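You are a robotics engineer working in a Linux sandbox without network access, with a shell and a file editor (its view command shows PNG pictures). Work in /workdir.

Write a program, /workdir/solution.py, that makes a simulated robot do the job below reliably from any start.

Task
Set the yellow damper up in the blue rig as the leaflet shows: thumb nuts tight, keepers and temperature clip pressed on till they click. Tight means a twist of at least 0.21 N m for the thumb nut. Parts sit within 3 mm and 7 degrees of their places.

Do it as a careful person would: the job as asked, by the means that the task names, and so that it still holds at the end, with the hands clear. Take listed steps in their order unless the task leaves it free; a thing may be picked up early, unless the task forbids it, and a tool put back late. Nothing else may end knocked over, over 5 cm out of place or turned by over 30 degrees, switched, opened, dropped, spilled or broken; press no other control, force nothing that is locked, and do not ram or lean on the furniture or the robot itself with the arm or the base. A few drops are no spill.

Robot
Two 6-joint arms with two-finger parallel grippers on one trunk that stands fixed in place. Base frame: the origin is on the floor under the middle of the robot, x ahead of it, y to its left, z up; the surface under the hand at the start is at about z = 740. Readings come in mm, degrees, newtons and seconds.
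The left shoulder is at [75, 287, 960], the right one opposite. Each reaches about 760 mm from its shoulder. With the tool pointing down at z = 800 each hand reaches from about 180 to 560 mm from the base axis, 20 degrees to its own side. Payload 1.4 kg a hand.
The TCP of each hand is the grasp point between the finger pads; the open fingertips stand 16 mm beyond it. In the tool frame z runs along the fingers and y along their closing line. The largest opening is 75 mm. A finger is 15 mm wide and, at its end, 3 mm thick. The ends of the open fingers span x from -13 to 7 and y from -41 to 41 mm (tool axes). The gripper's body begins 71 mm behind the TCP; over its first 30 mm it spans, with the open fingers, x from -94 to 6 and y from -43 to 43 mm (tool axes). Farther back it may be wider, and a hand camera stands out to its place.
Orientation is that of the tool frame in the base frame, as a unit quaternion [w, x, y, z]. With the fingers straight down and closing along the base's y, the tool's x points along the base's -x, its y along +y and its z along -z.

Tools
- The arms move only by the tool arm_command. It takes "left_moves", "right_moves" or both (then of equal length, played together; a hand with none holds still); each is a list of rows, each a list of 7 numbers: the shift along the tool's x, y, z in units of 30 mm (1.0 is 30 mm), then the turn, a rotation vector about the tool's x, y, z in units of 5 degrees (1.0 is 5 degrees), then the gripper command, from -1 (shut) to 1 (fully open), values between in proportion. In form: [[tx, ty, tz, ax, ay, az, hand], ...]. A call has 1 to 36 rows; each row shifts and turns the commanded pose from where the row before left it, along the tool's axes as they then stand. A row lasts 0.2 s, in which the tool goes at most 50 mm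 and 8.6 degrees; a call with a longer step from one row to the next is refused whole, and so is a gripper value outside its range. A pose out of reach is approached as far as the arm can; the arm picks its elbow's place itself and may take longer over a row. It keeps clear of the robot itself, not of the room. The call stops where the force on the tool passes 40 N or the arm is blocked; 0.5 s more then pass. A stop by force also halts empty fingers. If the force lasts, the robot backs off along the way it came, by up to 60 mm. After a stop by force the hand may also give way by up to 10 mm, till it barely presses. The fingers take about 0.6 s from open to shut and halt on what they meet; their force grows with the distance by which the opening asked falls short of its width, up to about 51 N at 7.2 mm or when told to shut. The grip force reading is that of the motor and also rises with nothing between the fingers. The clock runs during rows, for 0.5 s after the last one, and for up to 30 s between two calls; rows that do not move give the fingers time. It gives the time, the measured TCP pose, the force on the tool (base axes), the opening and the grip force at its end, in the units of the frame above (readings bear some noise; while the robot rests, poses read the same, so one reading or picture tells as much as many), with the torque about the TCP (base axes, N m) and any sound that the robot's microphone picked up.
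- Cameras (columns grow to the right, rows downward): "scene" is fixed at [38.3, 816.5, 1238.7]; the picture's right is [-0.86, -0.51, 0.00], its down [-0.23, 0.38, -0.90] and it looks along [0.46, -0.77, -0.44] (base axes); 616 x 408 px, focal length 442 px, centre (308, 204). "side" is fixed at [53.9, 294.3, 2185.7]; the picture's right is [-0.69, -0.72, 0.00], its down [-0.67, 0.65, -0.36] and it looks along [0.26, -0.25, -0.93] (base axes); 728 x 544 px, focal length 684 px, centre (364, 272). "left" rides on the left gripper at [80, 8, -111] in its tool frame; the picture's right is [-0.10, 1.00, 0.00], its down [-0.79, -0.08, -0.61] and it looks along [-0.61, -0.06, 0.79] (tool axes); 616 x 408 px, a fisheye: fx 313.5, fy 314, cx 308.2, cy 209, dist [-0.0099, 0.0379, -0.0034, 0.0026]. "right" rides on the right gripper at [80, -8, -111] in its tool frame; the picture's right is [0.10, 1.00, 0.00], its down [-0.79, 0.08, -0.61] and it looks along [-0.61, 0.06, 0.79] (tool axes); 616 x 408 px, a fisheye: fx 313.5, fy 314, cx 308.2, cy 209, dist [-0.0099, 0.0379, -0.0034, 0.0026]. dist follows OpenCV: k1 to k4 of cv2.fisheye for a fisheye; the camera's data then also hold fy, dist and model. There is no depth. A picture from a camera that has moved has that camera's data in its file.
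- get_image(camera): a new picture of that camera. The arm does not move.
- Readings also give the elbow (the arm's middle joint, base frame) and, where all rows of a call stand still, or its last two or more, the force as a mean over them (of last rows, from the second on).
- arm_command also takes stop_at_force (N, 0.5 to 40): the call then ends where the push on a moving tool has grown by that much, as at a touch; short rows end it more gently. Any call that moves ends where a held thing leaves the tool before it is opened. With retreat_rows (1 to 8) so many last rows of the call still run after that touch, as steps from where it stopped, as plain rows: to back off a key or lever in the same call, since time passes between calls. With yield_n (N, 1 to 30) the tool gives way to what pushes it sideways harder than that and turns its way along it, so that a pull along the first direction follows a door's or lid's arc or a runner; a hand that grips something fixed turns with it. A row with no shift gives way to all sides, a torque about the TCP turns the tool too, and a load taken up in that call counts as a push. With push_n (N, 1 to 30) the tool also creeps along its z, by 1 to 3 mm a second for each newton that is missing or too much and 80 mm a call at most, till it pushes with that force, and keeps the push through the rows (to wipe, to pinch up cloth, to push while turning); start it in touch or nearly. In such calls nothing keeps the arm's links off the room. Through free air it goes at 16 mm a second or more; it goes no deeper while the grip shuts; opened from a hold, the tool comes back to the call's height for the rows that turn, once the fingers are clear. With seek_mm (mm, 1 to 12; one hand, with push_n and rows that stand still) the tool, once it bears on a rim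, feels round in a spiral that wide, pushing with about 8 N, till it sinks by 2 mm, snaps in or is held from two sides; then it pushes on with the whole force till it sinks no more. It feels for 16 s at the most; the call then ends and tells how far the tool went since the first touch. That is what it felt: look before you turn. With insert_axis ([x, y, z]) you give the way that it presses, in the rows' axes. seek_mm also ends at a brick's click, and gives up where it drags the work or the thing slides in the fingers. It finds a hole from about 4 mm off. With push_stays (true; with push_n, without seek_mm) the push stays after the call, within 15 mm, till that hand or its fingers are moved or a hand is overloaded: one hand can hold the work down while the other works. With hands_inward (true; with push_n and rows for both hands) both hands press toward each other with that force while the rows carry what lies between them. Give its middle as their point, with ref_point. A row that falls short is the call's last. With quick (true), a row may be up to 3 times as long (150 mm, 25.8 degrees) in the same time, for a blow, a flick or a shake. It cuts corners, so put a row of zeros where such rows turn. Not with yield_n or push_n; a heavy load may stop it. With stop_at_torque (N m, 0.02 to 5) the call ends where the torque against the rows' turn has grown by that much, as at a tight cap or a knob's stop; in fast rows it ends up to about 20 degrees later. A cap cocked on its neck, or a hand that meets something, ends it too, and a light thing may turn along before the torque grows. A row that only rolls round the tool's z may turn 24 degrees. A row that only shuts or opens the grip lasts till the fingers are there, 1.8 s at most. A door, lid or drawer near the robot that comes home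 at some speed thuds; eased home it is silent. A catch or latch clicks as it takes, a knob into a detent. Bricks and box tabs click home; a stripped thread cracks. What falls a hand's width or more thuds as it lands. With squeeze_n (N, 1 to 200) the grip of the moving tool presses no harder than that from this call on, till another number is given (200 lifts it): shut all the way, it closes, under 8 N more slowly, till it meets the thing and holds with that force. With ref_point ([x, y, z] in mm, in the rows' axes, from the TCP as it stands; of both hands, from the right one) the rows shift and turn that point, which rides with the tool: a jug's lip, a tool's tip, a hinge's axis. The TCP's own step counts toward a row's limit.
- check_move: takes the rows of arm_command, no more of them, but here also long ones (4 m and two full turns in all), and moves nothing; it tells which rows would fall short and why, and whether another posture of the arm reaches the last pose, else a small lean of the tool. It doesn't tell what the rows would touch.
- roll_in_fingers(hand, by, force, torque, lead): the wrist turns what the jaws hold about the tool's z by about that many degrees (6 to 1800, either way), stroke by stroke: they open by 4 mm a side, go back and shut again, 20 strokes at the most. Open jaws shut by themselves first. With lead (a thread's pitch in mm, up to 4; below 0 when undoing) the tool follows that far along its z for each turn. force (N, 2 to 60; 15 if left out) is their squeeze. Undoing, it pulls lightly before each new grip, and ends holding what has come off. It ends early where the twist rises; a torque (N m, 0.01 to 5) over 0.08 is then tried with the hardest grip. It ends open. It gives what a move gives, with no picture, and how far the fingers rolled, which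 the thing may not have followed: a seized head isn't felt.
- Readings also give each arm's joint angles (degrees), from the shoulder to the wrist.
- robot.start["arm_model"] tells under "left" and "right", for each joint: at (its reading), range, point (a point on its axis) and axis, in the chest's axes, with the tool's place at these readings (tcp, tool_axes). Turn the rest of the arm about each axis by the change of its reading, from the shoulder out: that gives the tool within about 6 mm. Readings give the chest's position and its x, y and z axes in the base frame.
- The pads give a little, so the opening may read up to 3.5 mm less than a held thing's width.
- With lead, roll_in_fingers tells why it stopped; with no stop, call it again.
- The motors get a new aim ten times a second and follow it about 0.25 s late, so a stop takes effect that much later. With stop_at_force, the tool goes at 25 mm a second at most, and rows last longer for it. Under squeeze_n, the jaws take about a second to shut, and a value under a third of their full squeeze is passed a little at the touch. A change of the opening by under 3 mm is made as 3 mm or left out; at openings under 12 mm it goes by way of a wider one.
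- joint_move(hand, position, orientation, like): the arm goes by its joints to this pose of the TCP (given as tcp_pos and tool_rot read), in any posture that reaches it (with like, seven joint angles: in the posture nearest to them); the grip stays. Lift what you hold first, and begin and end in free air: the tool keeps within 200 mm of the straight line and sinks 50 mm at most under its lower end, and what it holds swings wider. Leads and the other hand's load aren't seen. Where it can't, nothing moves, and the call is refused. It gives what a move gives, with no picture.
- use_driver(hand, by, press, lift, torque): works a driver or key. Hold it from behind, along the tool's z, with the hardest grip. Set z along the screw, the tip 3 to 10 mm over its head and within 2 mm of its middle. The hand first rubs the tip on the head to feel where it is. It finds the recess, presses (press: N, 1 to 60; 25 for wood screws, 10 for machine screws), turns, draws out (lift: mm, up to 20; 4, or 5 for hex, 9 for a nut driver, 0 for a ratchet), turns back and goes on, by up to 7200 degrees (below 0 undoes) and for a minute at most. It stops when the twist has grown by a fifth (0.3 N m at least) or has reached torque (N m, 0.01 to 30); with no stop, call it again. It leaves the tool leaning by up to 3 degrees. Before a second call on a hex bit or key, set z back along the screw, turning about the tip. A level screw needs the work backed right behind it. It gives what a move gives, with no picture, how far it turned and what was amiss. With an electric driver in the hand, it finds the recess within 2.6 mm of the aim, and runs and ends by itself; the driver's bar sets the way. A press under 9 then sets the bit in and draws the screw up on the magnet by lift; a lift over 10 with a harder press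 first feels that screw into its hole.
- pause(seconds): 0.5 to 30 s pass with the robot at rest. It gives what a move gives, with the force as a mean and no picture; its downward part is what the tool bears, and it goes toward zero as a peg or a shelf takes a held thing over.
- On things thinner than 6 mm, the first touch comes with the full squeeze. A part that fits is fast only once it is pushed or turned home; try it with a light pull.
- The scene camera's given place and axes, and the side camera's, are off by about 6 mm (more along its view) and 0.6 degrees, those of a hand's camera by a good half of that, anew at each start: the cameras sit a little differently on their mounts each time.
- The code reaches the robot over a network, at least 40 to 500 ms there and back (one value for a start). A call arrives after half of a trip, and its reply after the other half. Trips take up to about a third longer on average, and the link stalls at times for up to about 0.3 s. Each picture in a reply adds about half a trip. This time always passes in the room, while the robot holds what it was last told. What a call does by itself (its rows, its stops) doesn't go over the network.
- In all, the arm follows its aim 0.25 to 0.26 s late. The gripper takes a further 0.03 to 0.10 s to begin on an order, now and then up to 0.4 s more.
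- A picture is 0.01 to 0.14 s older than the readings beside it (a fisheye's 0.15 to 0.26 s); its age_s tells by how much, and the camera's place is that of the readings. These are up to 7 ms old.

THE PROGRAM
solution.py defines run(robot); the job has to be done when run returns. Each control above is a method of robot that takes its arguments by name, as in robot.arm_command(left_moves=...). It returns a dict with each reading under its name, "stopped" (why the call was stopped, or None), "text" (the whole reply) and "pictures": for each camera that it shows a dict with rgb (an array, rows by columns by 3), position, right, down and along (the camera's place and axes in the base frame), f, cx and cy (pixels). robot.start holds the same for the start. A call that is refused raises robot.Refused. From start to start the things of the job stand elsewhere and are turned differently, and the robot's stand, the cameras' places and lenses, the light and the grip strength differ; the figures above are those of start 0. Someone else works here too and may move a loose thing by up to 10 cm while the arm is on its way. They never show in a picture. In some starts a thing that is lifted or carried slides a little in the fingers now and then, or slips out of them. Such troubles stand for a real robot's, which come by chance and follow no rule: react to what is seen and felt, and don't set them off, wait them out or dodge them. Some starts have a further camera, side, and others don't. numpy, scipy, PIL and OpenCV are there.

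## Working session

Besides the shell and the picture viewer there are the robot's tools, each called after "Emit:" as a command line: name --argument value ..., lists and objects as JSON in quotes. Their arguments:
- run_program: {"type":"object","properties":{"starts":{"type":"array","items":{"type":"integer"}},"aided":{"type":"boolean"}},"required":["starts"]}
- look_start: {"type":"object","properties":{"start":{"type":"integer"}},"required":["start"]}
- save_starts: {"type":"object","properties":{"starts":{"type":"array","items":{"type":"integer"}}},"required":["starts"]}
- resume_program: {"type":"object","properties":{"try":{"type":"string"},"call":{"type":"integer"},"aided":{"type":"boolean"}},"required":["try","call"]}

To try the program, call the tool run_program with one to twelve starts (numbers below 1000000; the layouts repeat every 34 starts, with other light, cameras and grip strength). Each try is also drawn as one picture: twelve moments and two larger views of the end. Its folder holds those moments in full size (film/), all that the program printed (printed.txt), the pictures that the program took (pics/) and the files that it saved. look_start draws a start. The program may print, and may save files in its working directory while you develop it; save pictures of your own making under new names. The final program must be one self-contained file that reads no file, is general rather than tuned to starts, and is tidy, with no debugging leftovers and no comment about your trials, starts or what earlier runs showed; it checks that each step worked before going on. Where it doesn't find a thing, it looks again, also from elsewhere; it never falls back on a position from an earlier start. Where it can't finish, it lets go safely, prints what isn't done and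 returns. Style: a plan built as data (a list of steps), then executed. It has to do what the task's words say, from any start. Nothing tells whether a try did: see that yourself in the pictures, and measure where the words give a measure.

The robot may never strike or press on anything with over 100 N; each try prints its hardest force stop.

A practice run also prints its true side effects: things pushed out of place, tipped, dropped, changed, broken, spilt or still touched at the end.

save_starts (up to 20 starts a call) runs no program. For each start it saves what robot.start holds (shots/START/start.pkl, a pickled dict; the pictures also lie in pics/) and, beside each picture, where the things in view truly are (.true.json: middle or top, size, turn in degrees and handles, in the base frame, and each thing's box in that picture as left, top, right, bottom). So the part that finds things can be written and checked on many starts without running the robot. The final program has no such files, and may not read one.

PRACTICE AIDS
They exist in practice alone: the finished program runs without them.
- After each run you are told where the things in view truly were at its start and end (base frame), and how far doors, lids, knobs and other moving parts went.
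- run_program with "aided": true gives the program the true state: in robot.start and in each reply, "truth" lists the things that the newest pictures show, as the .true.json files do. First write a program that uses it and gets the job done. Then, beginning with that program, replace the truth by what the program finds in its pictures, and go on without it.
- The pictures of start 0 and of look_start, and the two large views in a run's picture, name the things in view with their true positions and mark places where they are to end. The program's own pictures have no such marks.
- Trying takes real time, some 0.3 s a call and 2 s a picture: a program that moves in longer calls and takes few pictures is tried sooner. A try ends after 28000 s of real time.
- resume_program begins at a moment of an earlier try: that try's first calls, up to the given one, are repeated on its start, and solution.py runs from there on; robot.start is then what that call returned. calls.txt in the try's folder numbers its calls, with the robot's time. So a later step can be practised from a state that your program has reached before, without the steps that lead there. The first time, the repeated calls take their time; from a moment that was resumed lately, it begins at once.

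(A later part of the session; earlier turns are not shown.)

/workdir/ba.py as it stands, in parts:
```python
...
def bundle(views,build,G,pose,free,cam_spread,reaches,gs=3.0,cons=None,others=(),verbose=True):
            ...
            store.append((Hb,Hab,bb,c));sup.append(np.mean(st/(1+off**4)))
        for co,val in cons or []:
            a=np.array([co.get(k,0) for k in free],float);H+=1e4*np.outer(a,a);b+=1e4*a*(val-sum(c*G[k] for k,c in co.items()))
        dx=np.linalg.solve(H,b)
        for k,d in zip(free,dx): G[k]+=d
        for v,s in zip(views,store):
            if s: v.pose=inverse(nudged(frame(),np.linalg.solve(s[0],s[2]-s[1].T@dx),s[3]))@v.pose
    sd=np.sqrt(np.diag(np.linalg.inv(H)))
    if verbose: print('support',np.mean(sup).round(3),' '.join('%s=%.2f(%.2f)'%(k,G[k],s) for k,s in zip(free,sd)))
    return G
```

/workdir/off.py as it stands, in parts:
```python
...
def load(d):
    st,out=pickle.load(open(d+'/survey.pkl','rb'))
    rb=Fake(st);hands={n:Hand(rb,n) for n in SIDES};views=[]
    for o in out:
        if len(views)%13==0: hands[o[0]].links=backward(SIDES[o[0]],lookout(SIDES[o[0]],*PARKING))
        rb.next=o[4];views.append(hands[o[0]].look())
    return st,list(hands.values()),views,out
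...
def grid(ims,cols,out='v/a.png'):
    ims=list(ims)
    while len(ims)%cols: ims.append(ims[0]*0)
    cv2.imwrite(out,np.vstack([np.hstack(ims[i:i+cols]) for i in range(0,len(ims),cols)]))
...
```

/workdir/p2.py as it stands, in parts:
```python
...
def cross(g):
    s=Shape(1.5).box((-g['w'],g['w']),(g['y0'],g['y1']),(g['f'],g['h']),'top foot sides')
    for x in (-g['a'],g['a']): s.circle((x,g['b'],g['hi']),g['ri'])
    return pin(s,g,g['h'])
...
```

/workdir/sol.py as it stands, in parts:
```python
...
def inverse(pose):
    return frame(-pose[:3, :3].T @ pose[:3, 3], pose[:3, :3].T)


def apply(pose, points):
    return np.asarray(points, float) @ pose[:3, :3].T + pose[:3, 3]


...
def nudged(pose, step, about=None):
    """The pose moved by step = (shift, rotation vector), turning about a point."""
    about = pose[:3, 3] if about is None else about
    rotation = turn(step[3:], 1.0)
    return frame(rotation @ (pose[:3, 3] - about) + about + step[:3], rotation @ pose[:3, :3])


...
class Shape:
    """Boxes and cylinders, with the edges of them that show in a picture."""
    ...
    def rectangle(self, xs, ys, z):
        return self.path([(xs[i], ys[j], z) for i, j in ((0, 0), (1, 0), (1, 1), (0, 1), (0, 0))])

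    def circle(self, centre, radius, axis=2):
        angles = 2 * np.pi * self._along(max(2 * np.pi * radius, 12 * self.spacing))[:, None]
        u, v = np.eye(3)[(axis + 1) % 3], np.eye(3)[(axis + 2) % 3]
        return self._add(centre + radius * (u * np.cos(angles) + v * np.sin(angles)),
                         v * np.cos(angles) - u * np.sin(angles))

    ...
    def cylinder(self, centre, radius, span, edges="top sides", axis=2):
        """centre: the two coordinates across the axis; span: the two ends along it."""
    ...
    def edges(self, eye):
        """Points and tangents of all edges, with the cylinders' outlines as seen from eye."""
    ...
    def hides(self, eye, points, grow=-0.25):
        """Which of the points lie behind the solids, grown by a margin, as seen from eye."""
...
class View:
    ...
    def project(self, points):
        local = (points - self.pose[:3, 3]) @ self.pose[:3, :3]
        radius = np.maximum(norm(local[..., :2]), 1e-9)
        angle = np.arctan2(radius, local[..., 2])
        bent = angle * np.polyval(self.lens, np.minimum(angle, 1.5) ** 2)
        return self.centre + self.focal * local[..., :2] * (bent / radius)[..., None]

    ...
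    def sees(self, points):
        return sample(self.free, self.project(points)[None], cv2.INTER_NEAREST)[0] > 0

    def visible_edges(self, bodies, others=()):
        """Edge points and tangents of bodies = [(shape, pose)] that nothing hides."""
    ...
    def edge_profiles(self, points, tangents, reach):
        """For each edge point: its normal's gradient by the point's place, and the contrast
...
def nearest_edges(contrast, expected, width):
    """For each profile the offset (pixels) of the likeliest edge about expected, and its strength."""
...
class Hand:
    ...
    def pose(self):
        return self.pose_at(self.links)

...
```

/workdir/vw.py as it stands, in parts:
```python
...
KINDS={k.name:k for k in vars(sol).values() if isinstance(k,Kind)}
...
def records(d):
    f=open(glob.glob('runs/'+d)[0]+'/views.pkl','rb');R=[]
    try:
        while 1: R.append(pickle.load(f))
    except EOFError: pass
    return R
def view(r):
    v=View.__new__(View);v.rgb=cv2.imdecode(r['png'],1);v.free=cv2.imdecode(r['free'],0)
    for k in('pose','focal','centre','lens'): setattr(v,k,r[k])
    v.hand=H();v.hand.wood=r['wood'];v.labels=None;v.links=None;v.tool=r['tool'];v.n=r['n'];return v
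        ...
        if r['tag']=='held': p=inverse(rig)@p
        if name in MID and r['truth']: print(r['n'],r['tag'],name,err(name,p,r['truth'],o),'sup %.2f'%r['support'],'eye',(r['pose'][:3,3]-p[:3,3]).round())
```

Emit:
run_program --starts '[3,27,8,17]' --aided true

```text
start 3: the program crashed; ended at 368 s after 145 calls; force stops 0; side effects: none; picture: runs/017_start3/film.png
truly, at the start (base frame, mm): load cell middle [613.0, 519.0, 775.0], turned 141.0 degrees; crosshead block middle [599.0, -228.0, 775.0], turned -57.0 degrees; test damper middle [221.0, 187.0, 758.0], turned -92.0 degrees; eye spacer middle [273.0, 405.0, 746.0], turned -61.0 degrees; eye bush middle [210.0, 473.0, 753.0], turned 127.0 degrees; eye washer middle [430.0, 537.0, 760.0], turned -100.0 degrees; load weight middle [390.0, -275.0, 747.0], turned -82.0 degrees; eye spacer middle [239.0, -30.0, 746.0], turned -97.0 degrees; eye bush middle [335.0, -2.0, 753.0], turned -54.0 degrees; eye washer middle [420.0, 478.0, 760.0], turned -100.0 degrees; load weight middle [459.0, -142.0, 747.0], turned -12.0 degrees; stroke sensor middle [291.0, 195.0, 748.0], turned -99.0 degrees; load saddle middle [599.0, -103.0, 762.0], turned -62.0 degrees; thumb nut middle [333.0, 477.0, 748.0], turned -49.0 degrees; sensor keeper middle [292.0, 543.0, 747.0], turned 107.0 degrees; thumb nut middle [335.0, -147.0, 748.0], turned 122.0 degrees
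truly, at the end (base frame, mm): load cell middle [613.0, 519.0, 775.0], turned 141.0 degrees; crosshead block middle [599.0, -228.0, 775.0], turned -57.0 degrees; test damper middle [221.0, 187.0, 758.0], turned -92.0 degrees; eye spacer middle [273.0, 405.0, 746.0], turned -61.0 degrees; eye bush middle [210.0, 473.0, 753.0], turned 127.0 degrees; eye washer middle [430.0, 537.0, 760.0], turned -100.0 degrees; load weight middle [390.0, -275.0, 747.0], turned -82.0 degrees; eye spacer middle [239.0, -30.0, 746.0], turned -97.0 degrees; eye bush middle [335.0, -2.0, 753.0], turned -54.0 degrees; eye washer middle [420.0, 478.0, 760.0], turned -100.0 degrees; load weight middle [459.0, -142.0, 747.0], turned -12.0 degrees; stroke sensor middle [291.0, 195.0, 748.0], turned -99.0 degrees; load saddle middle [599.0, -103.0, 762.0], turned -62.0 degrees; thumb nut middle [333.0, 477.0, 748.0], turned -49.0 degrees; sensor keeper middle [292.0, 543.0, 747.0], turned 107.0 degrees; thumb nut middle [335.0, -147.0, 748.0], turned 122.0 degrees
Traceback (most recent call last):
  File "solution.py", line 23, in run
    b.travel(h,tools[i],te);h.command([h.aim],1);v=h.look()
    ~~~~~~~~^^^^^^^^^^^^^^^
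  File "/workdir/sol.py", line 1322, in travel
    raise Setback("the arm was stopped on its way")
sol.Setback: the arm was stopped on its way

start 27: the program ran to its end; ended at 752 s after 315 calls; force stops 0; side effects: none; picture: runs/017_start27/film.png
truly, at the start (base frame, mm): load cell middle [610.0, 401.0, 775.0], turned -112.0 degrees; crosshead block middle [503.0, -235.0, 775.0], turned 89.0 degrees; test damper middle [265.0, 98.0, 758.0], turned -85.0 degrees; eye spacer middle [592.0, 301.0, 746.0], turned -148.0 degrees; eye bush middle [282.0, 396.0, 753.0], turned 102.0 degrees; eye washer middle [395.0, 471.0, 760.0], turned -110.0 degrees; load weight middle [341.0, -400.0, 747.0], turned 61.0 degrees; eye spacer middle [581.0, -179.0, 746.0], turned -130.0 degrees; eye bush middle [585.0, -42.0, 753.0], turned -53.0 degrees; eye washer middle [374.0, 415.0, 760.0], turned -110.0 degrees; load weight middle [312.0, -95.0, 747.0], turned -164.0 degrees; stroke sensor middle [333.0, 66.0, 748.0], turned -98.0 degrees; load saddle middle [482.0, -385.0, 762.0], turned -127.0 degrees; thumb nut middle [298.0, 482.0, 748.0], turned -7.0 degrees; sensor keeper middle [327.0, 320.0, 747.0], turned -139.0 degrees; thumb nut middle [263.0, -177.0, 748.0], turned -69.0 degrees
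truly, at the end (base frame, mm): load cell middle [610.0, 401.0, 775.0], turned -112.0 degrees; crosshead block middle [503.0, -235.0, 775.0], turned 89.0 degrees; test damper middle [265.0, 98.0, 758.0], turned -85.0 degrees; eye spacer middle [592.0, 301.0, 746.0], turned -148.0 degrees; eye bush middle [282.0, 396.0, 753.0], turned 102.0 degrees; eye washer middle [395.0, 471.0, 760.0], turned -110.0 degrees; load weight middle [341.0, -400.0, 747.0], turned 61.0 degrees; eye spacer middle [581.0, -179.0, 746.0], turned -130.0 degrees; eye bush middle [585.0, -42.0, 753.0], turned -53.0 degrees; eye washer middle [374.0, 415.0, 760.0], turned -110.0 degrees; load weight middle [312.0, -95.0, 747.0], turned -164.0 degrees; stroke sensor middle [333.0, 66.0, 748.0], turned -98.0 degrees; load saddle middle [482.0, -385.0, 762.0], turned -127.0 degrees; thumb nut middle [298.0, 482.0, 748.0], turned -7.0 degrees; sensor keeper middle [327.0, 320.0, 747.0], turned -139.0 degrees; thumb nut middle [263.0, -177.0, 748.0], turned -69.0 degrees

start 8: the program ran to its end; ended at 696 s after 310 calls; force stops 0; side effects: none; picture: runs/017_start8/film.png
truly, at the start (base frame, mm): load cell middle [494.0, 589.0, 775.0], turned 154.0 degrees; crosshead block middle [665.0, -170.0, 775.0], turned 36.0 degrees; test damper middle [278.0, 255.0, 758.0], turned -90.0 degrees; eye spacer middle [407.0, 306.0, 746.0], turned 84.0 degrees; eye bush middle [600.0, 404.0, 753.0], turned 133.0 degrees; eye washer middle [443.0, 504.0, 760.0], turned -89.0 degrees; load weight middle [321.0, -65.0, 747.0], turned -12.0 degrees; eye spacer middle [392.0, -36.0, 746.0], turned 103.0 degrees; eye bush middle [607.0, 44.0, 753.0], turned -14.0 degrees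; eye washer middle [444.0, 444.0, 760.0], turned -89.0 degrees; load weight middle [428.0, -265.0, 747.0], turned 155.0 degrees; stroke sensor middle [351.0, 121.0, 748.0], turned -78.0 degrees; load saddle middle [338.0, -179.0, 762.0], turned 116.0 degrees; thumb nut middle [541.0, 442.0, 748.0], turned 116.0 degrees; sensor keeper middle [314.0, 509.0, 747.0], turned 157.0 degrees; thumb nut middle [297.0, -257.0, 748.0], turned -111.0 degrees
truly, at the end (base frame, mm): load cell middle [494.0, 589.0, 775.0], turned 154.0 degrees; crosshead block middle [665.0, -170.0, 775.0], turned 36.0 degrees; test damper middle [278.0, 255.0, 758.0], turned -90.0 degrees; eye spacer middle [407.0, 306.0, 746.0], turned 84.0 degrees; eye bush middle [600.0, 404.0, 753.0], turned 133.0 degrees; eye washer middle [443.0, 504.0, 760.0], turned -89.0 degrees; load weight middle [321.0, -65.0, 747.0], turned -12.0 degrees; eye spacer middle [392.0, -36.0, 746.0], turned 103.0 degrees; eye bush middle [607.0, 44.0, 753.0], turned -14.0 degrees; eye washer middle [444.0, 444.0, 760.0], turned -89.0 degrees; load weight middle [428.0, -265.0, 747.0], turned 155.0 degrees; stroke sensor middle [351.0, 121.0, 748.0], turned -78.0 degrees; load saddle middle [399.0, -158.0, 762.0], turned 116.0 degrees; thumb nut middle [541.0, 442.0, 748.0], turned 116.0 degrees; sensor keeper middle [314.0, 509.0, 747.0], turned 157.0 degrees; thumb nut middle [297.0, -257.0, 748.0], turned -111.0 degrees

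start 17: the program ran to its end; ended at 593 s after 319 calls; force stops 0; side effects: none; picture: runs/017_start17/film.png
truly, at the start (base frame, mm): load cell middle [637.0, 316.0, 775.0], turned -113.0 degrees; crosshead block middle [484.0, -261.0, 775.0], turned -38.0 degrees; test damper middle [242.0, 266.0, 758.0], turned 85.0 degrees; eye spacer middle [363.0, 391.0, 746.0], turned -34.0 degrees; eye bush middle [421.0, 470.0, 753.0], turned -72.0 degrees; eye washer middle [533.0, 432.0, 760.0], turned -101.0 degrees; load weight middle [287.0, -392.0, 747.0], turned -29.0 degrees; eye spacer middle [227.0, -117.0, 746.0], turned -111.0 degrees; eye bush middle [200.0, -234.0, 753.0], turned 92.0 degrees; eye washer middle [522.0, 373.0, 760.0], turned -101.0 degrees; load weight middle [560.0, -92.0, 747.0], turned 78.0 degrees; stroke sensor middle [344.0, -32.0, 748.0], turned -78.0 degrees; load saddle middle [305.0, -237.0, 762.0], turned 91.0 degrees; thumb nut middle [326.0, 114.0, 748.0], turned 179.0 degrees; sensor keeper middle [331.0, 294.0, 747.0], turned 18.0 degrees; thumb nut middle [222.0, -316.0, 748.0], turned 126.0 degrees
truly, at the end (base frame, mm): load cell middle [637.0, 316.0, 775.0], turned -113.0 degrees; crosshead block middle [484.0, -261.0, 775.0], turned -38.0 degrees; test damper middle [242.0, 266.0, 758.0], turned 85.0 degrees; eye spacer middle [363.0, 391.0, 746.0], turned -34.0 degrees; eye bush middle [421.0, 470.0, 753.0], turned -72.0 degrees; eye washer middle [533.0, 432.0, 760.0], turned -101.0 degrees; load weight middle [287.0, -392.0, 747.0], turned -29.0 degrees; eye spacer middle [227.0, -117.0, 746.0], turned -111.0 degrees; eye bush middle [200.0, -234.0, 753.0], turned 92.0 degrees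; eye washer middle [522.0, 373.0, 760.0], turned -101.0 degrees; load weight middle [560.0, -92.0, 747.0], turned 78.0 degrees; stroke sensor middle [344.0, -32.0, 748.0], turned -78.0 degrees; load saddle middle [305.0, -237.0, 762.0], turned 91.0 degrees; thumb nut middle [326.0, 114.0, 748.0], turned 179.0 degrees; sensor keeper middle [331.0, 294.0, 747.0], turned 18.0 degrees; thumb nut middle [222.0, -316.0, 748.0], turned 126.0 degrees
```

```bash
cd /workdir && tail -4 runs/017_start3/calls.log | cut -c1-400; tail -3 runs/017_start3/log.txt | cut -c1-200; grep -c "" runs/017_start*/log.txt; grep -n "data" runs/017_start8/log.txt | awk '$(NF-2)<0.3' | cut -c1-120
```

```text
141 arm_command 358.3 left [248.4, 238.5, 813.1] F[-3.3, 0.4, 1.2] T[-0.01, -0.08, 0.0] w74.9 {'left_moves': 36} 
142 arm_command 363.7 left [238.8, 153.0, 815.0] F[-0.9, -7.6, 0.9] T[0.05, 0.18, -0.05] w74.9 {'left_moves': 22} the left forearm leant on something, up to 28 N
143 arm_command 365.0 left [238.9, 152.9, 814.9] F[-1.3, -8.1, 1.4] T[0.06, 0.21, -0.06] w74.9 {'left_moves': 2} the left forearm leant on something, up to 24 N
145 arm_command 367.3 left [237.6, 157.2, 833.5] F[-0.8, -3.1, 1.8] T[0.04, 0.08, -0.01] w74.9 {'left_moves': 36} the left forearm leant on something, up to 36 N | stops so far: 1 | stopped in row 4 (left hand): the arm was blocked; the commanded pose is now the measured one
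[137 353] data step [ 1.02 -0.31 -0.   -0.    0.   -0.15] sup 0.52 n 184
[140 356] data step [ 1.5   0.51 -0.   -0.    0.    0.03] sup 0.53 n 196
[144 365] data step [0. 0. 0. 0. 0. 0.] sup 0.00 n 0
runs/017_start17/log.txt:83
runs/017_start27/log.txt:83
runs/017_start3/log.txt:30
runs/017_start8/log.txt:83
66:[259 600] data step [ 0.04 -0.62 -0.   -0.    0.   -0.11] sup 0.04 n 334
67:[262 605] data step [ 0.52 -2.12 -0.    0.    0.   -0.21] sup 0.04 n 320
68:[265 612] data step [0.32 0.84 0.   0.   0.   0.27] sup 0.04 n 331
69:[268 617] data step [ 0.28 -1.97  0.    0.    0.   -0.12] sup 0.07 n 334
70:[271 622] data step [-0.31  0.74 -0.   -0.    0.    0.11] sup 0.02 n 319
71:[274 628] data step [ 1.63 -3.76  0.    0.   -0.   -0.51] sup 0.08 n 342
```

View /workdir/runs/017_start3/film.png

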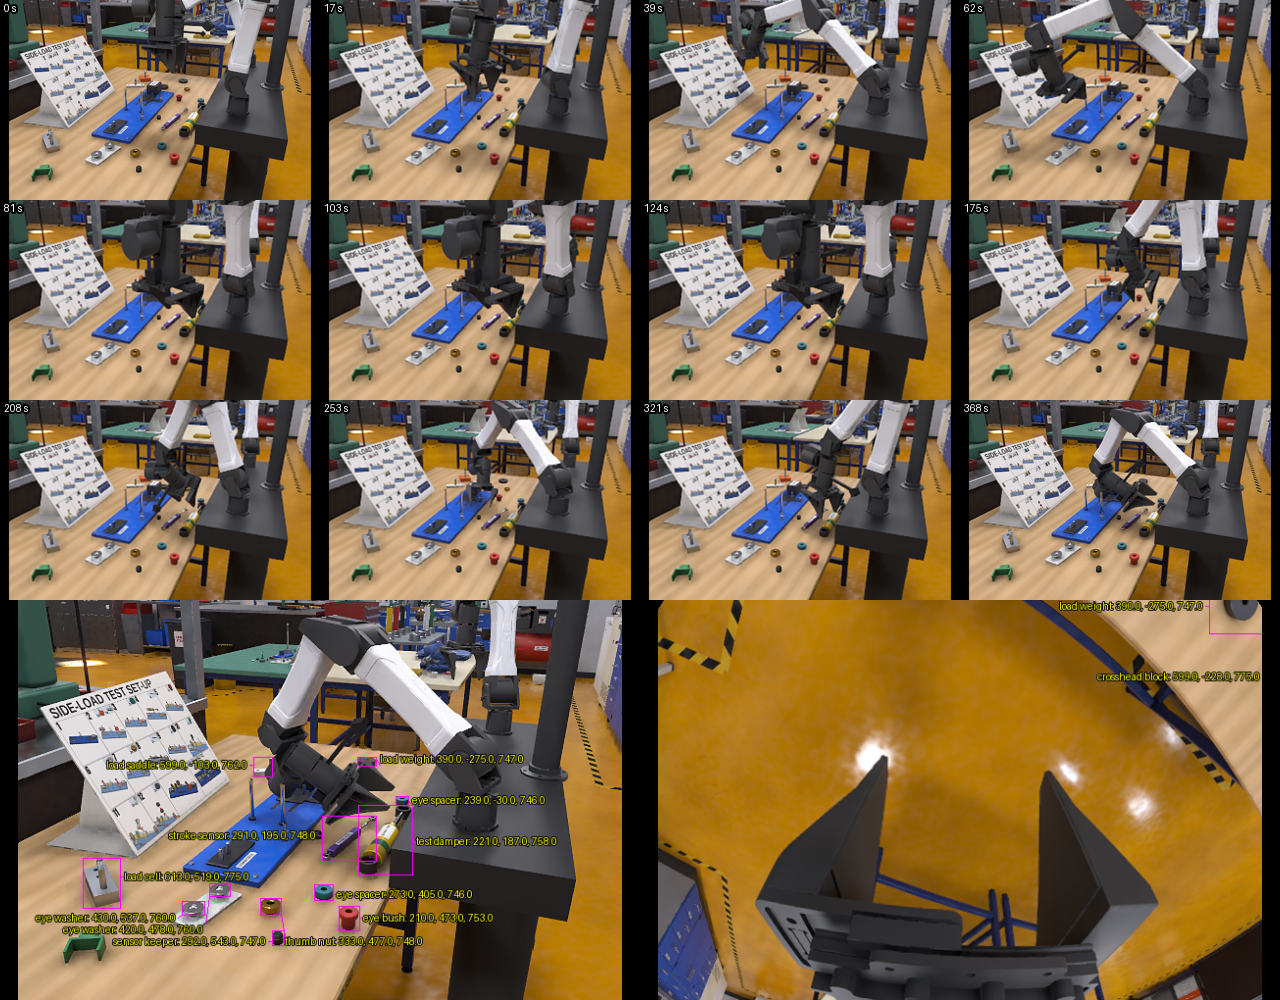

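```bash
cd /workdir && cat > cr.py <<'E'
from vw import *
def crop(v,S,p,size=300,col=(255,0,255),show=True,pts=None):
    u=v.project(apply(p,S.points) if pts is None else pts);u=u[(u[:,0]>0)&(u[:,0]<616)&(u[:,1]>0)&(u[:,1]<408)];c=(u.min(0)+u.max(0))/2;w=np.ptp(u,axis=0).max()*1.15+8;z=size/w
    im=cv2.warpAffine(v.rgb[...,::-1].copy(),np.array([[z,0,size/2-c[0]*z],[0,z,size/2-c[1]*z]]),(size,size),flags=cv2.INTER_CUBIC)
    im=(255*(im/255.)**.7).astype(np.uint8)
    if show:
        for q in v.project(v.visible_edges([(S,p)])[0]): cv2.circle(im,tuple(((q-c)*z+size/2).round().astype(int)),1,col,-1)
    return im
if __name__=='__main__':
    R=[r for s in (27,8,17) for r in records('017_start%d'%s)];ims=[]
    for k in sys.argv[1].split(','):
        rs=[r for r in R if r['bodies'][0][0].startswith(k) and r['support']>.25];rng=np.random.default_rng(1)
        for i in np.linspace(0,len(rs)-1,5).astype(int):
            r=rs[i];n,p=r['bodies'][0];ims.append(crop(view(r),KINDS[n].shape,p,show=False))
    grid(ims,5)
E
python cr.py spacer,bush,thumb,keeper,weight
```

```text
(no output)
```

View /workdir/v/a.png

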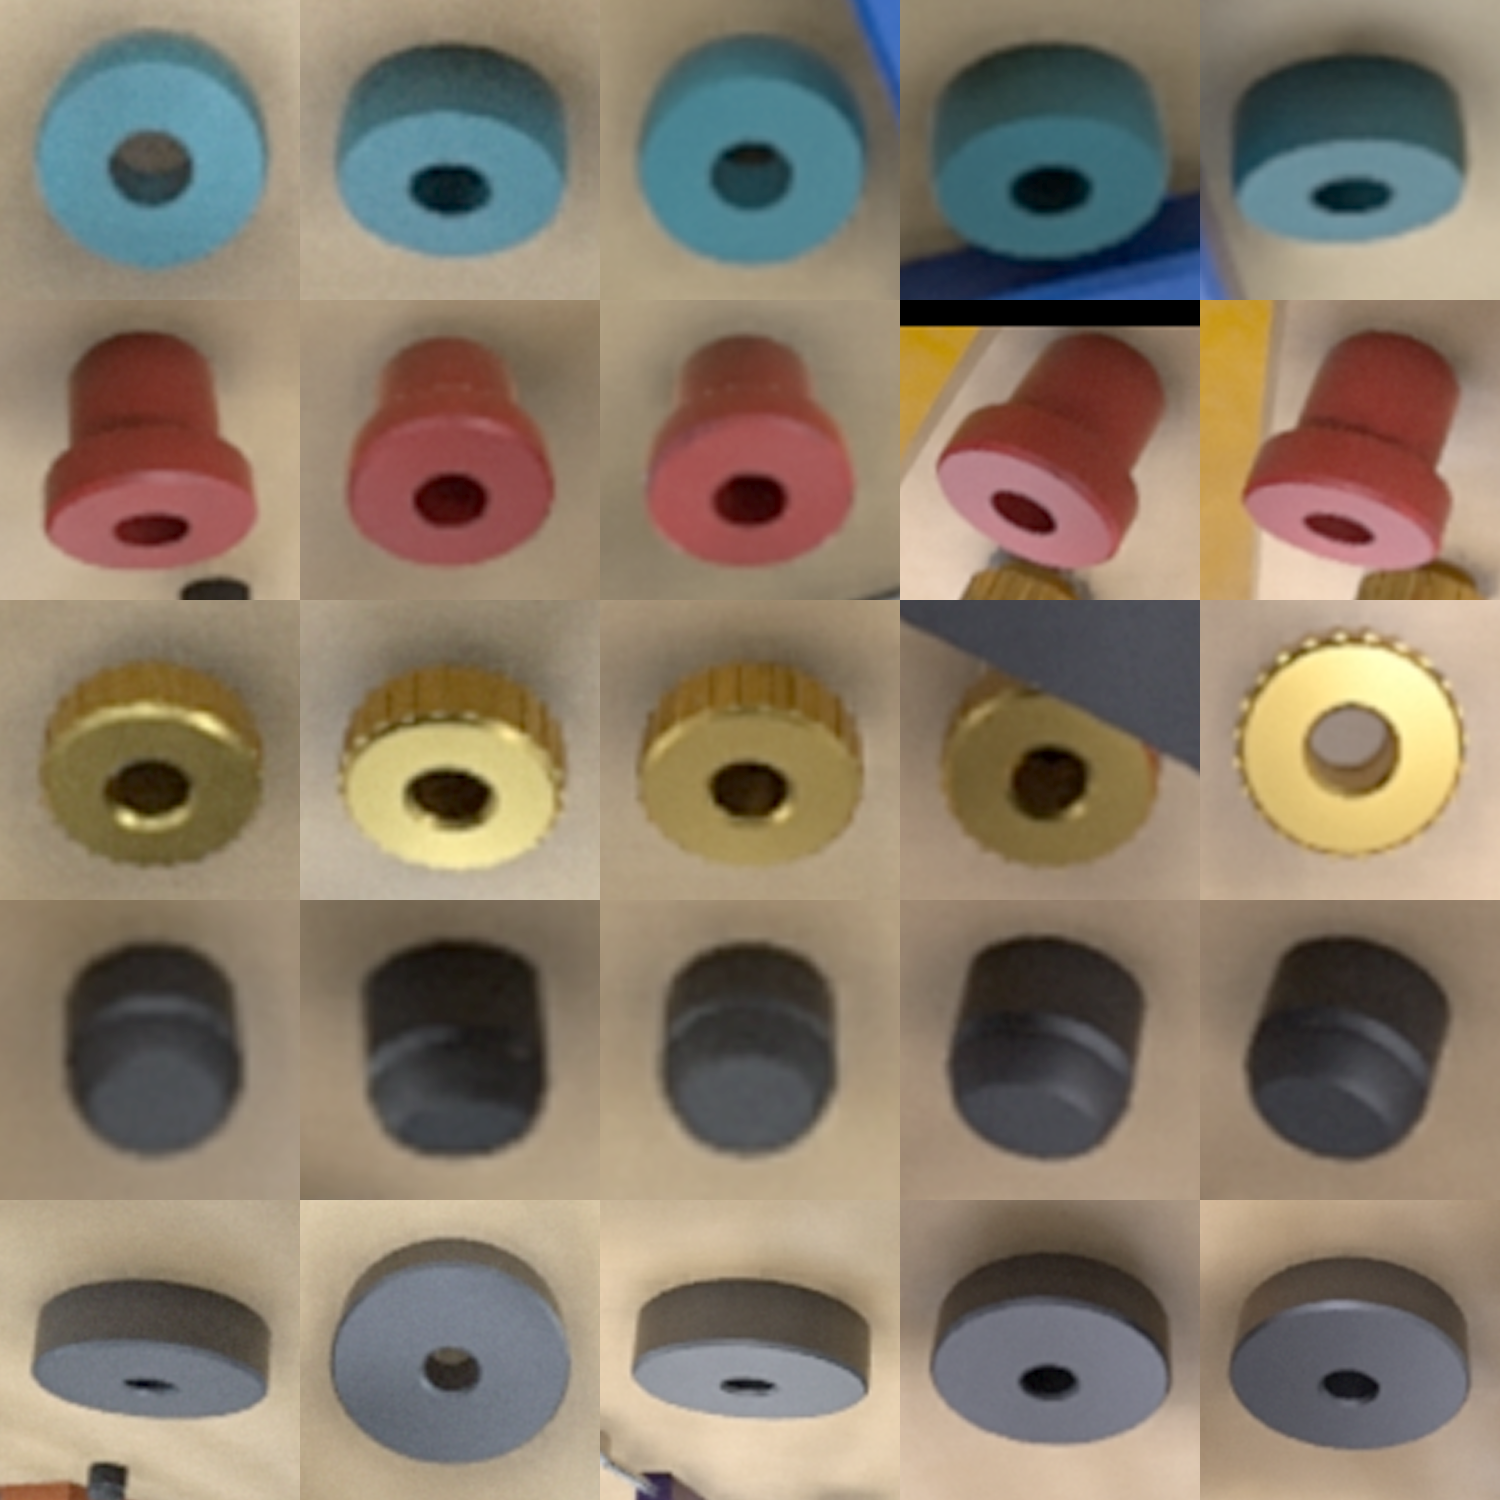

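```bash
cd /workdir && cat > ba2.py <<'E'
from cr import *
def bundle2(insts,build,G,free,reaches=(4,3,2,2,2),gs=2.,cs=(.6,.6,.5,.08,.08,.08),ps=(3,3,.01,.01,.01,1.5),quiet=False):
    """insts: list of [pose,[views]]"""
    G=dict(G);G0=dict(G);ng=len(free);V=[(i,v) for i,(p,vs) in enumerate(insts) for v in vs]
    N=ng+6*len(insts)+6*len(V);x=np.zeros(N);pri=np.r_[np.full(ng,gs),np.tile(ps,len(insts)),np.tile(cs,len(V))]**-2.
    for reach in reaches:
        G.update({k:G0[k]+d for k,d in zip(free,x)});S=build(G);Sd=[]
        for k in free:
            for e in (1e-3,-1e-3):
                s=build({**G,k:G[k]+e})
                if len(s.points)==len(S.points) and [len(o[0]) for o in s.outlines]==[len(o[0]) for o in S.outlines]: break
            Sd.append((s,e))
        H=np.diag(pri);b=-pri*x;sup=[];poses=[]
        for n,(i,v) in enumerate(V):
            a=ng+6*i;c=ng+6*len(insts)+6*n;pose=nudged(insts[i][0],x[a:a+6]+x[c:c+6]);poses.append(pose)
            eye=apply(inverse(pose),v.pose[:3,3]);L,T=S.edges(eye);P=apply(pose,L)
            keep=v.sees(P)&~S.hides(eye,L)
            for s,p in getattr(v,'others',[]): keep&=~s.hides(apply(inverse(p),v.pose[:3,3]),apply(inverse(p),P),1.5)
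            if keep.sum()<10: continue
            g,con=v.edge_profiles(P[keep],T[keep]@pose[:3,:3].T,reach);wd=max(reach/2,.8)
            off,st=nearest_edges(con,np.zeros(keep.sum()),wd);w=st/(1+(off/wd)**2)**2/1.5
            cols=[]
            for s,e in Sd:
                Ld=s.edges(eye)[0];cols.append((((Ld-L)[keep]/e)@pose[:3,:3].T*g).sum(1) if len(Ld)==len(L) else np.zeros(keep.sum()))
            B=np.c_[g,np.radians(np.cross(P[keep]-pose[:3,3],g))];A=np.c_[np.array(cols).T.reshape(keep.sum(),ng),B,B];ix=np.r_[0:ng,a:a+6,c:c+6]
            H[np.ix_(ix,ix)]+=(A.T*w)@A;b[ix]+=(A.T*w)@off;sup.append(np.mean(st/(1+off**4)))
        x+=np.linalg.solve(H,b)
    G.update({k:G0[k]+d for k,d in zip(free,x)});sd=np.sqrt(np.diag(np.linalg.inv(H)))
    if not quiet: print('sup %.2f'%np.mean(sup),'cam rms',np.sqrt((x[ng+6*len(insts):].reshape(-1,6)**2).mean(0))[:3],' '.join('%s=%.2f(%.2f)'%(k,G[k],s) for k,s in zip(free,sd)))
    return G,[(v,p) for (i,v),p in zip(V,poses)]
RR={s:records('017_start%d'%s) for s in (27,8,17,3)}
def insts(name):
    out=[]
    for s,R in RR.items():
        rs=[r for r in R if r['bodies'][0][0]==name and r['support']>.25]
        if len(rs)>3:
            p=rs[0]['bodies'][0][1].copy();p[:3,3]=np.mean([r['bodies'][0][1][:3,3] for r in rs],0);out.append([p,[view(r) for r in rs]])
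    return out
E
cat > p4.py <<'E'
from ba2 import *
def ring_(g): return Shape(1.2).cylinder((0,0),g['R'],(g['z0'],g['zt']-.3),'foot sides').circle((0,0,g['zt']),g['rt']).circle((0,0,g['zb']),g['rb'])
def bush_(g): return Shape(1.2).cylinder((0,0),g['R'],(g['z1'],g['zt']-.3),'foot sides').circle((0,0,g['zt']),g['rt']).circle((0,0,g['zb']),g['rb']).cylinder((0,0),g['r'],(g['z0'],g['z1']),'foot sides')
def keeper_(g): return Shape(1.).cylinder((0,0),g['R'],(g['z0'],g['z1']),'foot sides').cylinder((0,0),g['rt'],(g['z1'],g['zt']),'top')
def block_(g):
    s=Shape(1.5).box((-g['w'],g['w']),(g['y0'],g['y1']),(g['z0'],g['h']),'top foot sides')
    for x,y in ([(0,g['a']),(0,g['b'])] if 'b' in g else [(-g['a'],g['c']),(g['a'],g['c'])]): s.circle((x,y,g['hh']),g['rh'])
    return s.cylinder((0,0),g['r'],(g['h'],g['zt']-.3),'sides').circle((0,0,g['zt']),g['rt'])
def damper_(g):
    s=Shape(1.5)
    for y in (-g['e'],g['e']): s.cylinder((0,y),g['r'],(g['z0'],g['z1']),'top foot sides').circle((0,y,g['z2']),g['ri'])
    s.spacing=2.5
    s.cylinder((0,g['za']),g['R'],(g['y0'],g['y1']),'top foot sides',1).cylinder((0,g['za']),g['rr'],(-108,g['y0']),'sides',1)
    return s.circle((0,g['g0'],g['za']),g['R'],1).circle((0,g['g1'],g['za']),g['R'],1)
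def sensor_(g):
    s=Shape(1.2)
    for y in (-g['e'],g['e']): s.cylinder((0,y),g['r'],(g['z0'],g['z1']),'top').circle((0,y,g['z1']),g['ri'])
    s.spacing=2.
    s.box((-g['w'],g['w']),(g['y0'],g['y1']),(g['h0'],g['h']),'top foot sides').rectangle((-g['lw'],g['lw']),(g['l0'],g['l1']),g['lz'])
    return s.cylinder((0,8),2.5,(-93,g['y0']),'',1)
def clip_(g):
    d=(-g['d'],g['d']);s=Shape(1.2).box((-g['o'],g['o']),d,(g['z1'],g['z2']),'top foot sides')
    for xs in ((-g['o'],-g['i']),(g['i'],g['o'])): s.box(xs,d,(0,g['z1']),'foot sides')
    return s.box((-g['b'],g['b']),(-g['e'],g['e']),(g['z2'],g['z3']),'top sides')
M={'spacer':(ring_,dict(R=15,z0=1,zt=11.7,rt=14.3,zb=12,rb=5.2)),
'thumb nut':(ring_,dict(R=15,z0=1,zt=15.7,rt=14.3,zb=16,rb=5.5)),
'weight':(ring_,dict(R=25,z0=1,zt=13.7,rt=24.5,zb=14,rb=5.4)),
'washer':(ring_,dict(R=16,z0=.5,zt=2.9,rt=15.8,zb=3,rb=5.5)),
'bush':(bush_,dict(R=14.5,z1=20.5,zt=26.7,rt=14,zb=27,rb=5.2,r=10.4,z0=1.5)),
'keeper':(keeper_,dict(R=8,z0=.8,z1=13,rt=6.3,zt=14.7)),
'load cell':(block_,dict(w=17.8,y0=-16,y1=82,z0=.5,h=20,a=42,b=68,hh=20,rh=4,r=5,zt=70,rt=4.6)),
'crosshead':(block_,dict(w=27.8,y0=-41.6,y1=17.2,z0=.5,h=20,a=17,c=-27.6,hh=20,rh=4,r=5,zt=70,rt=4.6)),
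'saddle':(block_,dict(w=46,y0=-13,y1=13,z0=.5,h=11.2,a=34,c=0,hh=11.5,rh=4,r=5,zt=44,rt=4.6)),
'damper':(damper_,dict(e=125,r=16.8,ri=11.1,z0=8.5,z1=27.6,z2=28,za=18,R=17.8,y0=-17,y1=105.4,rr=5.5,g0=54.4,g1=75.3)),
'sensor':(sensor_,dict(e=100.5,r=7.4,ri=3.7,z0=5,z1=11,w=8,h0=1.7,h=14.5,y0=-22,y1=85,lw=4.9,l0=0,l1=60.5,lz=15.5)),
'temperature clip':(clip_,dict(d=9.4,o=22.7,i=19.2,z1=26.4,z2=30.3,b=11.9,e=8.5,z3=47.7))}
if __name__=='__main__':
  ims=[]
  for k in M:
    if sys.argv[1:] and not any(k.startswith(a) for a in sys.argv[1].split(',')): continue
    print(k,end=': ');G,VP=bundle2(insts(k),M[k][0],M[k][1],[f for f in M[k][1] if f!='z0' or k!='sensor'],ps=(3,3,.01,.01,.01,1.5) if 'clip' not in k else (3,3,1,.01,.01,1.5))
    for i in np.linspace(0,len(VP)-1,4).astype(int): ims.append(crop(VP[i][0],M[k][0](G),VP[i][1],375))
  grid(ims[:16],4)
E
OMP_NUM_THREADS=1 python p4.py load,cross,saddle,temp;OMP_NUM_THREADS=1 python - <<'E'
from p4 import *
for k in M:
    if k[:4] in('load','cros','sadd','temp'): continue
    print(k,end=': ');G,VP=bundle2(insts(k),M[k][0],M[k][1],[f for f in M[k][1] if f!='z0' or k!='sensor'])
E
```

```text
load cell: sup nan cam rms [nan nan nan] w=17.80(2.00) y0=-16.00(2.00) y1=82.00(2.00) z0=0.50(2.00) h=20.00(2.00) a=42.00(2.00) b=68.00(2.00) hh=20.00(2.00) rh=4.00(2.00) r=5.00(2.00) zt=70.00(2.00) rt=4.60(2.00)
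spacer: sup 0.61 cam rms [0.66 0.29 0.52] R=14.64(0.06) z0=-0.06(0.27) zt=11.50(0.25) rt=14.05(0.05) zb=11.64(0.25) rb=5.07(0.06)
thumb nut: sup 0.46 cam rms [0.23 0.33 0.2 ] R=14.80(0.05) z0=2.07(0.29) zt=15.04(0.23) rt=13.87(0.04) zb=14.90(0.24) rb=6.01(0.05)
weight: sup 0.66 cam rms [0.49 0.49 0.33] R=24.72(0.04) z0=-0.26(0.19) zt=12.21(0.17) rt=24.88(0.04) zb=12.42(0.18) rb=5.41(0.06)
washer: sup 0.54 cam rms [0.47 0.43 0.38] R=15.67(0.05) z0=0.18(0.17) zt=2.68(0.17) rt=15.67(0.04) zb=2.76(0.17) rb=5.60(0.06)
bush: sup 0.62 cam rms [0.51 0.3  0.43] R=14.21(0.05) z1=19.38(0.19) zt=26.94(0.18) rt=13.85(0.05) zb=26.99(0.18) rb=5.06(0.04) r=10.36(0.04) z0=1.41(0.22)
keeper: sup 0.77 cam rms [0.47 0.41 0.29] R=7.83(0.03) z0=-0.18(0.18) z1=13.00(2.00) rt=5.89(0.04) zt=13.99(0.16)
damper: sup 0.59 cam rms [0.49 0.38 0.23] e=125.24(0.12) r=16.82(0.02) ri=11.77(0.03) z0=7.91(0.17) z1=26.31(0.15) z2=27.24(0.15) za=17.03(0.15) R=18.03(0.03) y0=-16.66(0.08) y1=104.86(0.13) rr=5.29(0.04) g0=54.60(0.09) g1=75.75(0.10)
sensor: sup 0.60 cam rms [0.44 0.47 0.32] e=100.12(0.12) r=7.20(0.04) ri=3.89(0.06) z1=10.90(0.16) w=8.08(0.02) h0=0.98(0.17) h=13.05(0.15) y0=-23.99(0.33) y1=85.01(0.15) lw=4.64(0.03) l0=-0.30(0.16) l1=60.11(0.16) lz=15.34(0.15)
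numpy/_core/fromnumeric.py:3860: RuntimeWarning: Mean of empty slice.
  return _methods._mean(a, axis=axis, dtype=dtype,
numpy/_core/_methods.py:144: RuntimeWarning: invalid value encountered in scalar divide
  ret = ret.dtype.type(ret / rcount)
/workdir/ba2.py:29: RuntimeWarning: Mean of empty slice.
  if not quiet: print('sup %.2f'%np.mean(sup),'cam rms',np.sqrt((x[ng+6*len(insts):].reshape(-1,6)**2).mean(0))[:3],' '.join('%s=%.2f(%.2f)'%(k,G[k],s) for k,s in zip(free,sd)))
numpy/_core/_methods.py:136: RuntimeWarning: invalid value encountered in divide
  ret = um.true_divide(
Traceback (most recent call last):
  File "/workdir/p4.py", line 42, in <module>
    for i in np.linspace(0,len(VP)-1,4).astype(int): ims.append(crop(VP[i][0],M[k][0](G),VP[i][1],375))
                                                                     ~~^^^
IndexError: list index out of range
```

View /workdir/v/a.png

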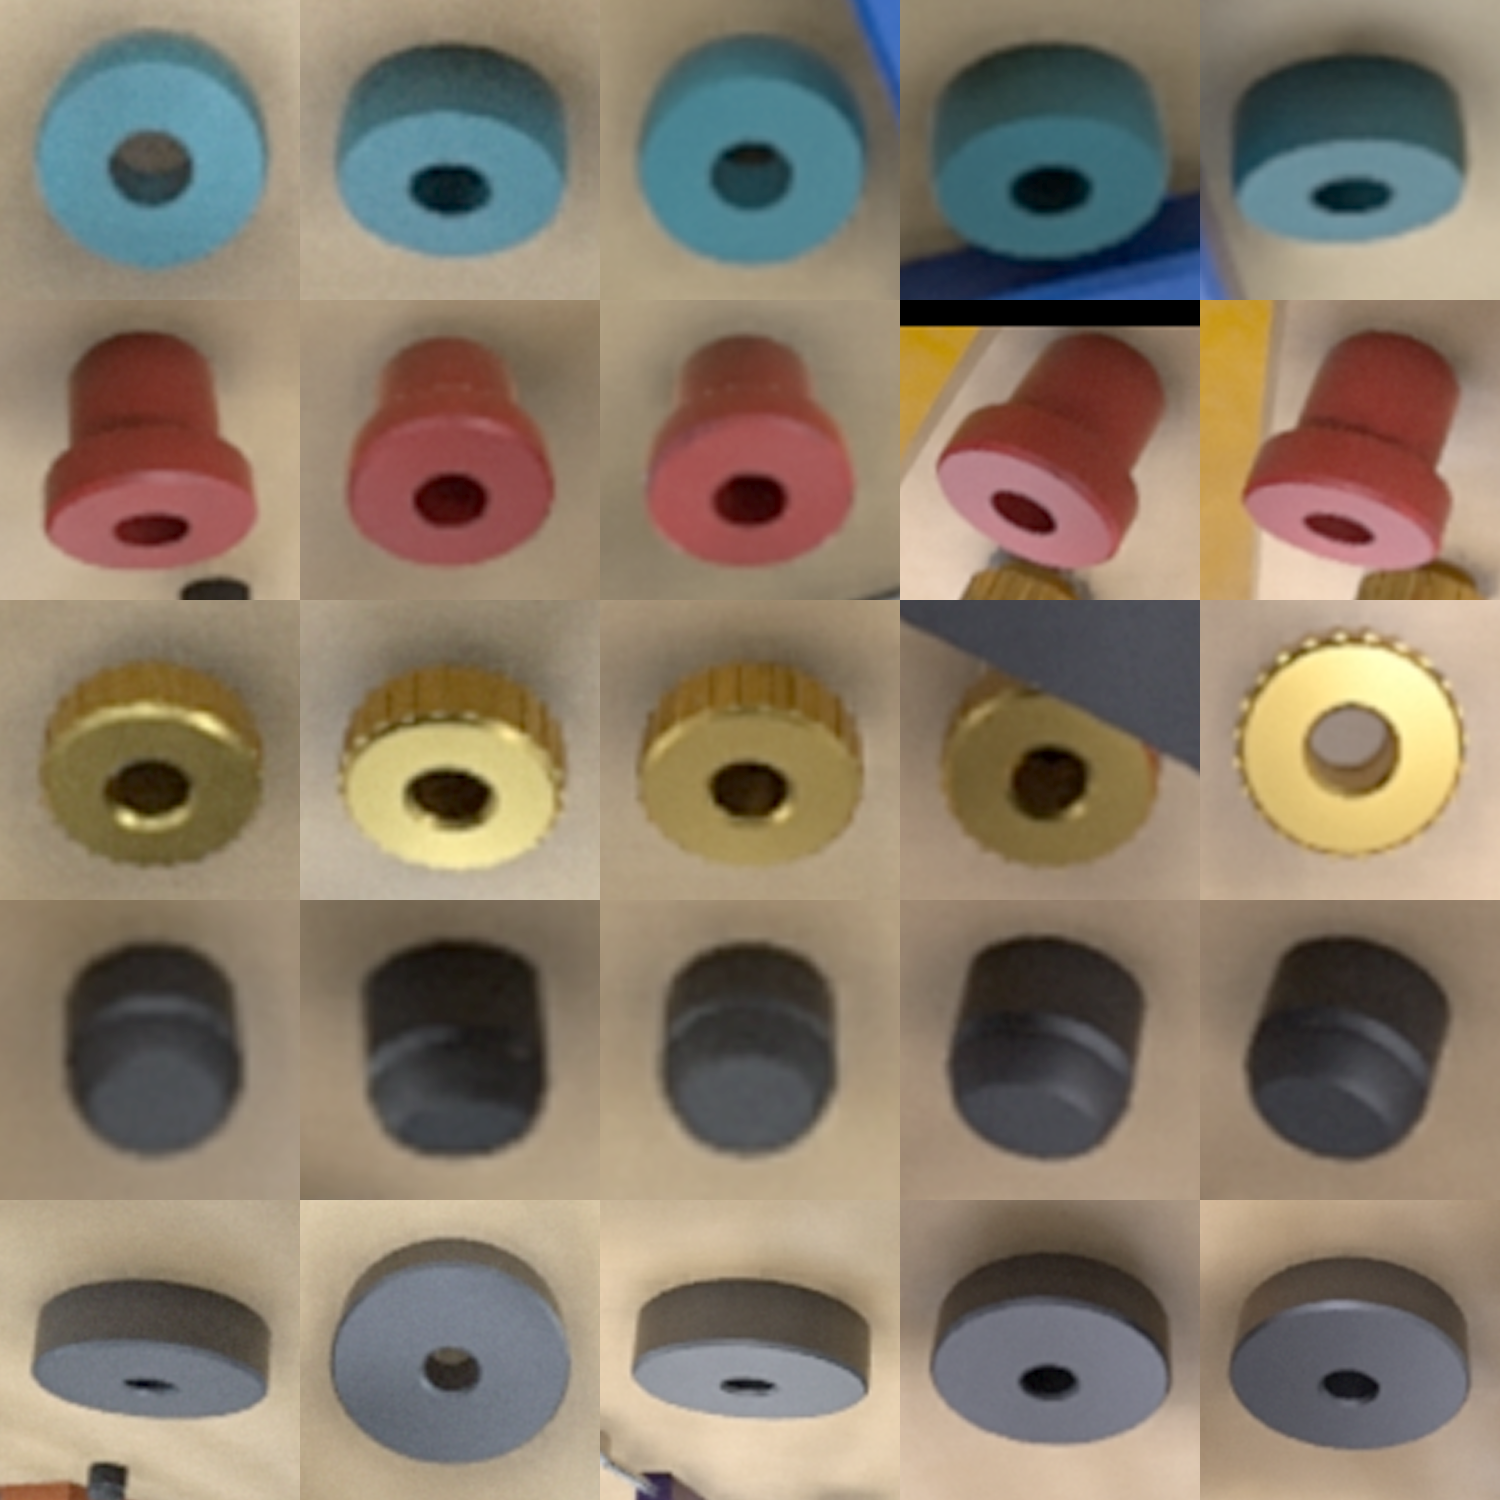

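```bash
cd /workdir && OMP_NUM_THREADS=1 python - <<'E'
from p4 import *
import collections
for s,R in RR.items(): print(s,dict(collections.Counter(r['bodies'][0][0] for r in R)))
for s in (27,8,17,3):
    n,hs,L,w=pickle.load(open('runs/017_start%d/c0.pkl'%s,'rb'));print(s,len(L[0]),[ (k,p[:2,3].round()) for k,p in L[0] if k in('load cell',)])
I=[]
for d,ns in (('014_start0',(60,70,75,87)),('013_start0',(60,78,81,97))):
    for r in records(d):
        if r['n'] in ns and r['bodies'][0][0]=='load cell': I.append(r)
ims=[crop(view(r),LOAD_CELL.shape,r['bodies'][0][1],500) for r in I[:4]+I[5:7]]
grid(ims,3)
E
```

```text
27 {'damper': 8, 'rig': 10, 'sensor': 8, 'keeper': 6, 'bush': 6, 'washer': 6, 'temperature clip': 6, 'weight': 6, 'saddle': 6, 'crosshead': 6, 'spacer': 6, 'thumb nut': 6}
8 {'sensor': 8, 'damper': 8, 'rig': 10, 'spacer': 6, 'bush': 6, 'washer': 6, 'temperature clip': 6, 'keeper': 6, 'thumb nut': 6, 'saddle': 6, 'crosshead': 6, 'weight': 6}
17 {'sensor': 8, 'rig': 10, 'damper': 8, 'washer': 6, 'temperature clip': 6, 'weight': 6, 'thumb nut': 6, 'crosshead': 6, 'saddle': 6, 'bush': 6, 'keeper': 6, 'spacer': 6}
3 {'damper': 8, 'sensor': 8, 'keeper': 6, 'rig': 5}
27 19 []
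8 19 []
17 19 []
3 20 [('load cell', array([123., 362.]))]
```

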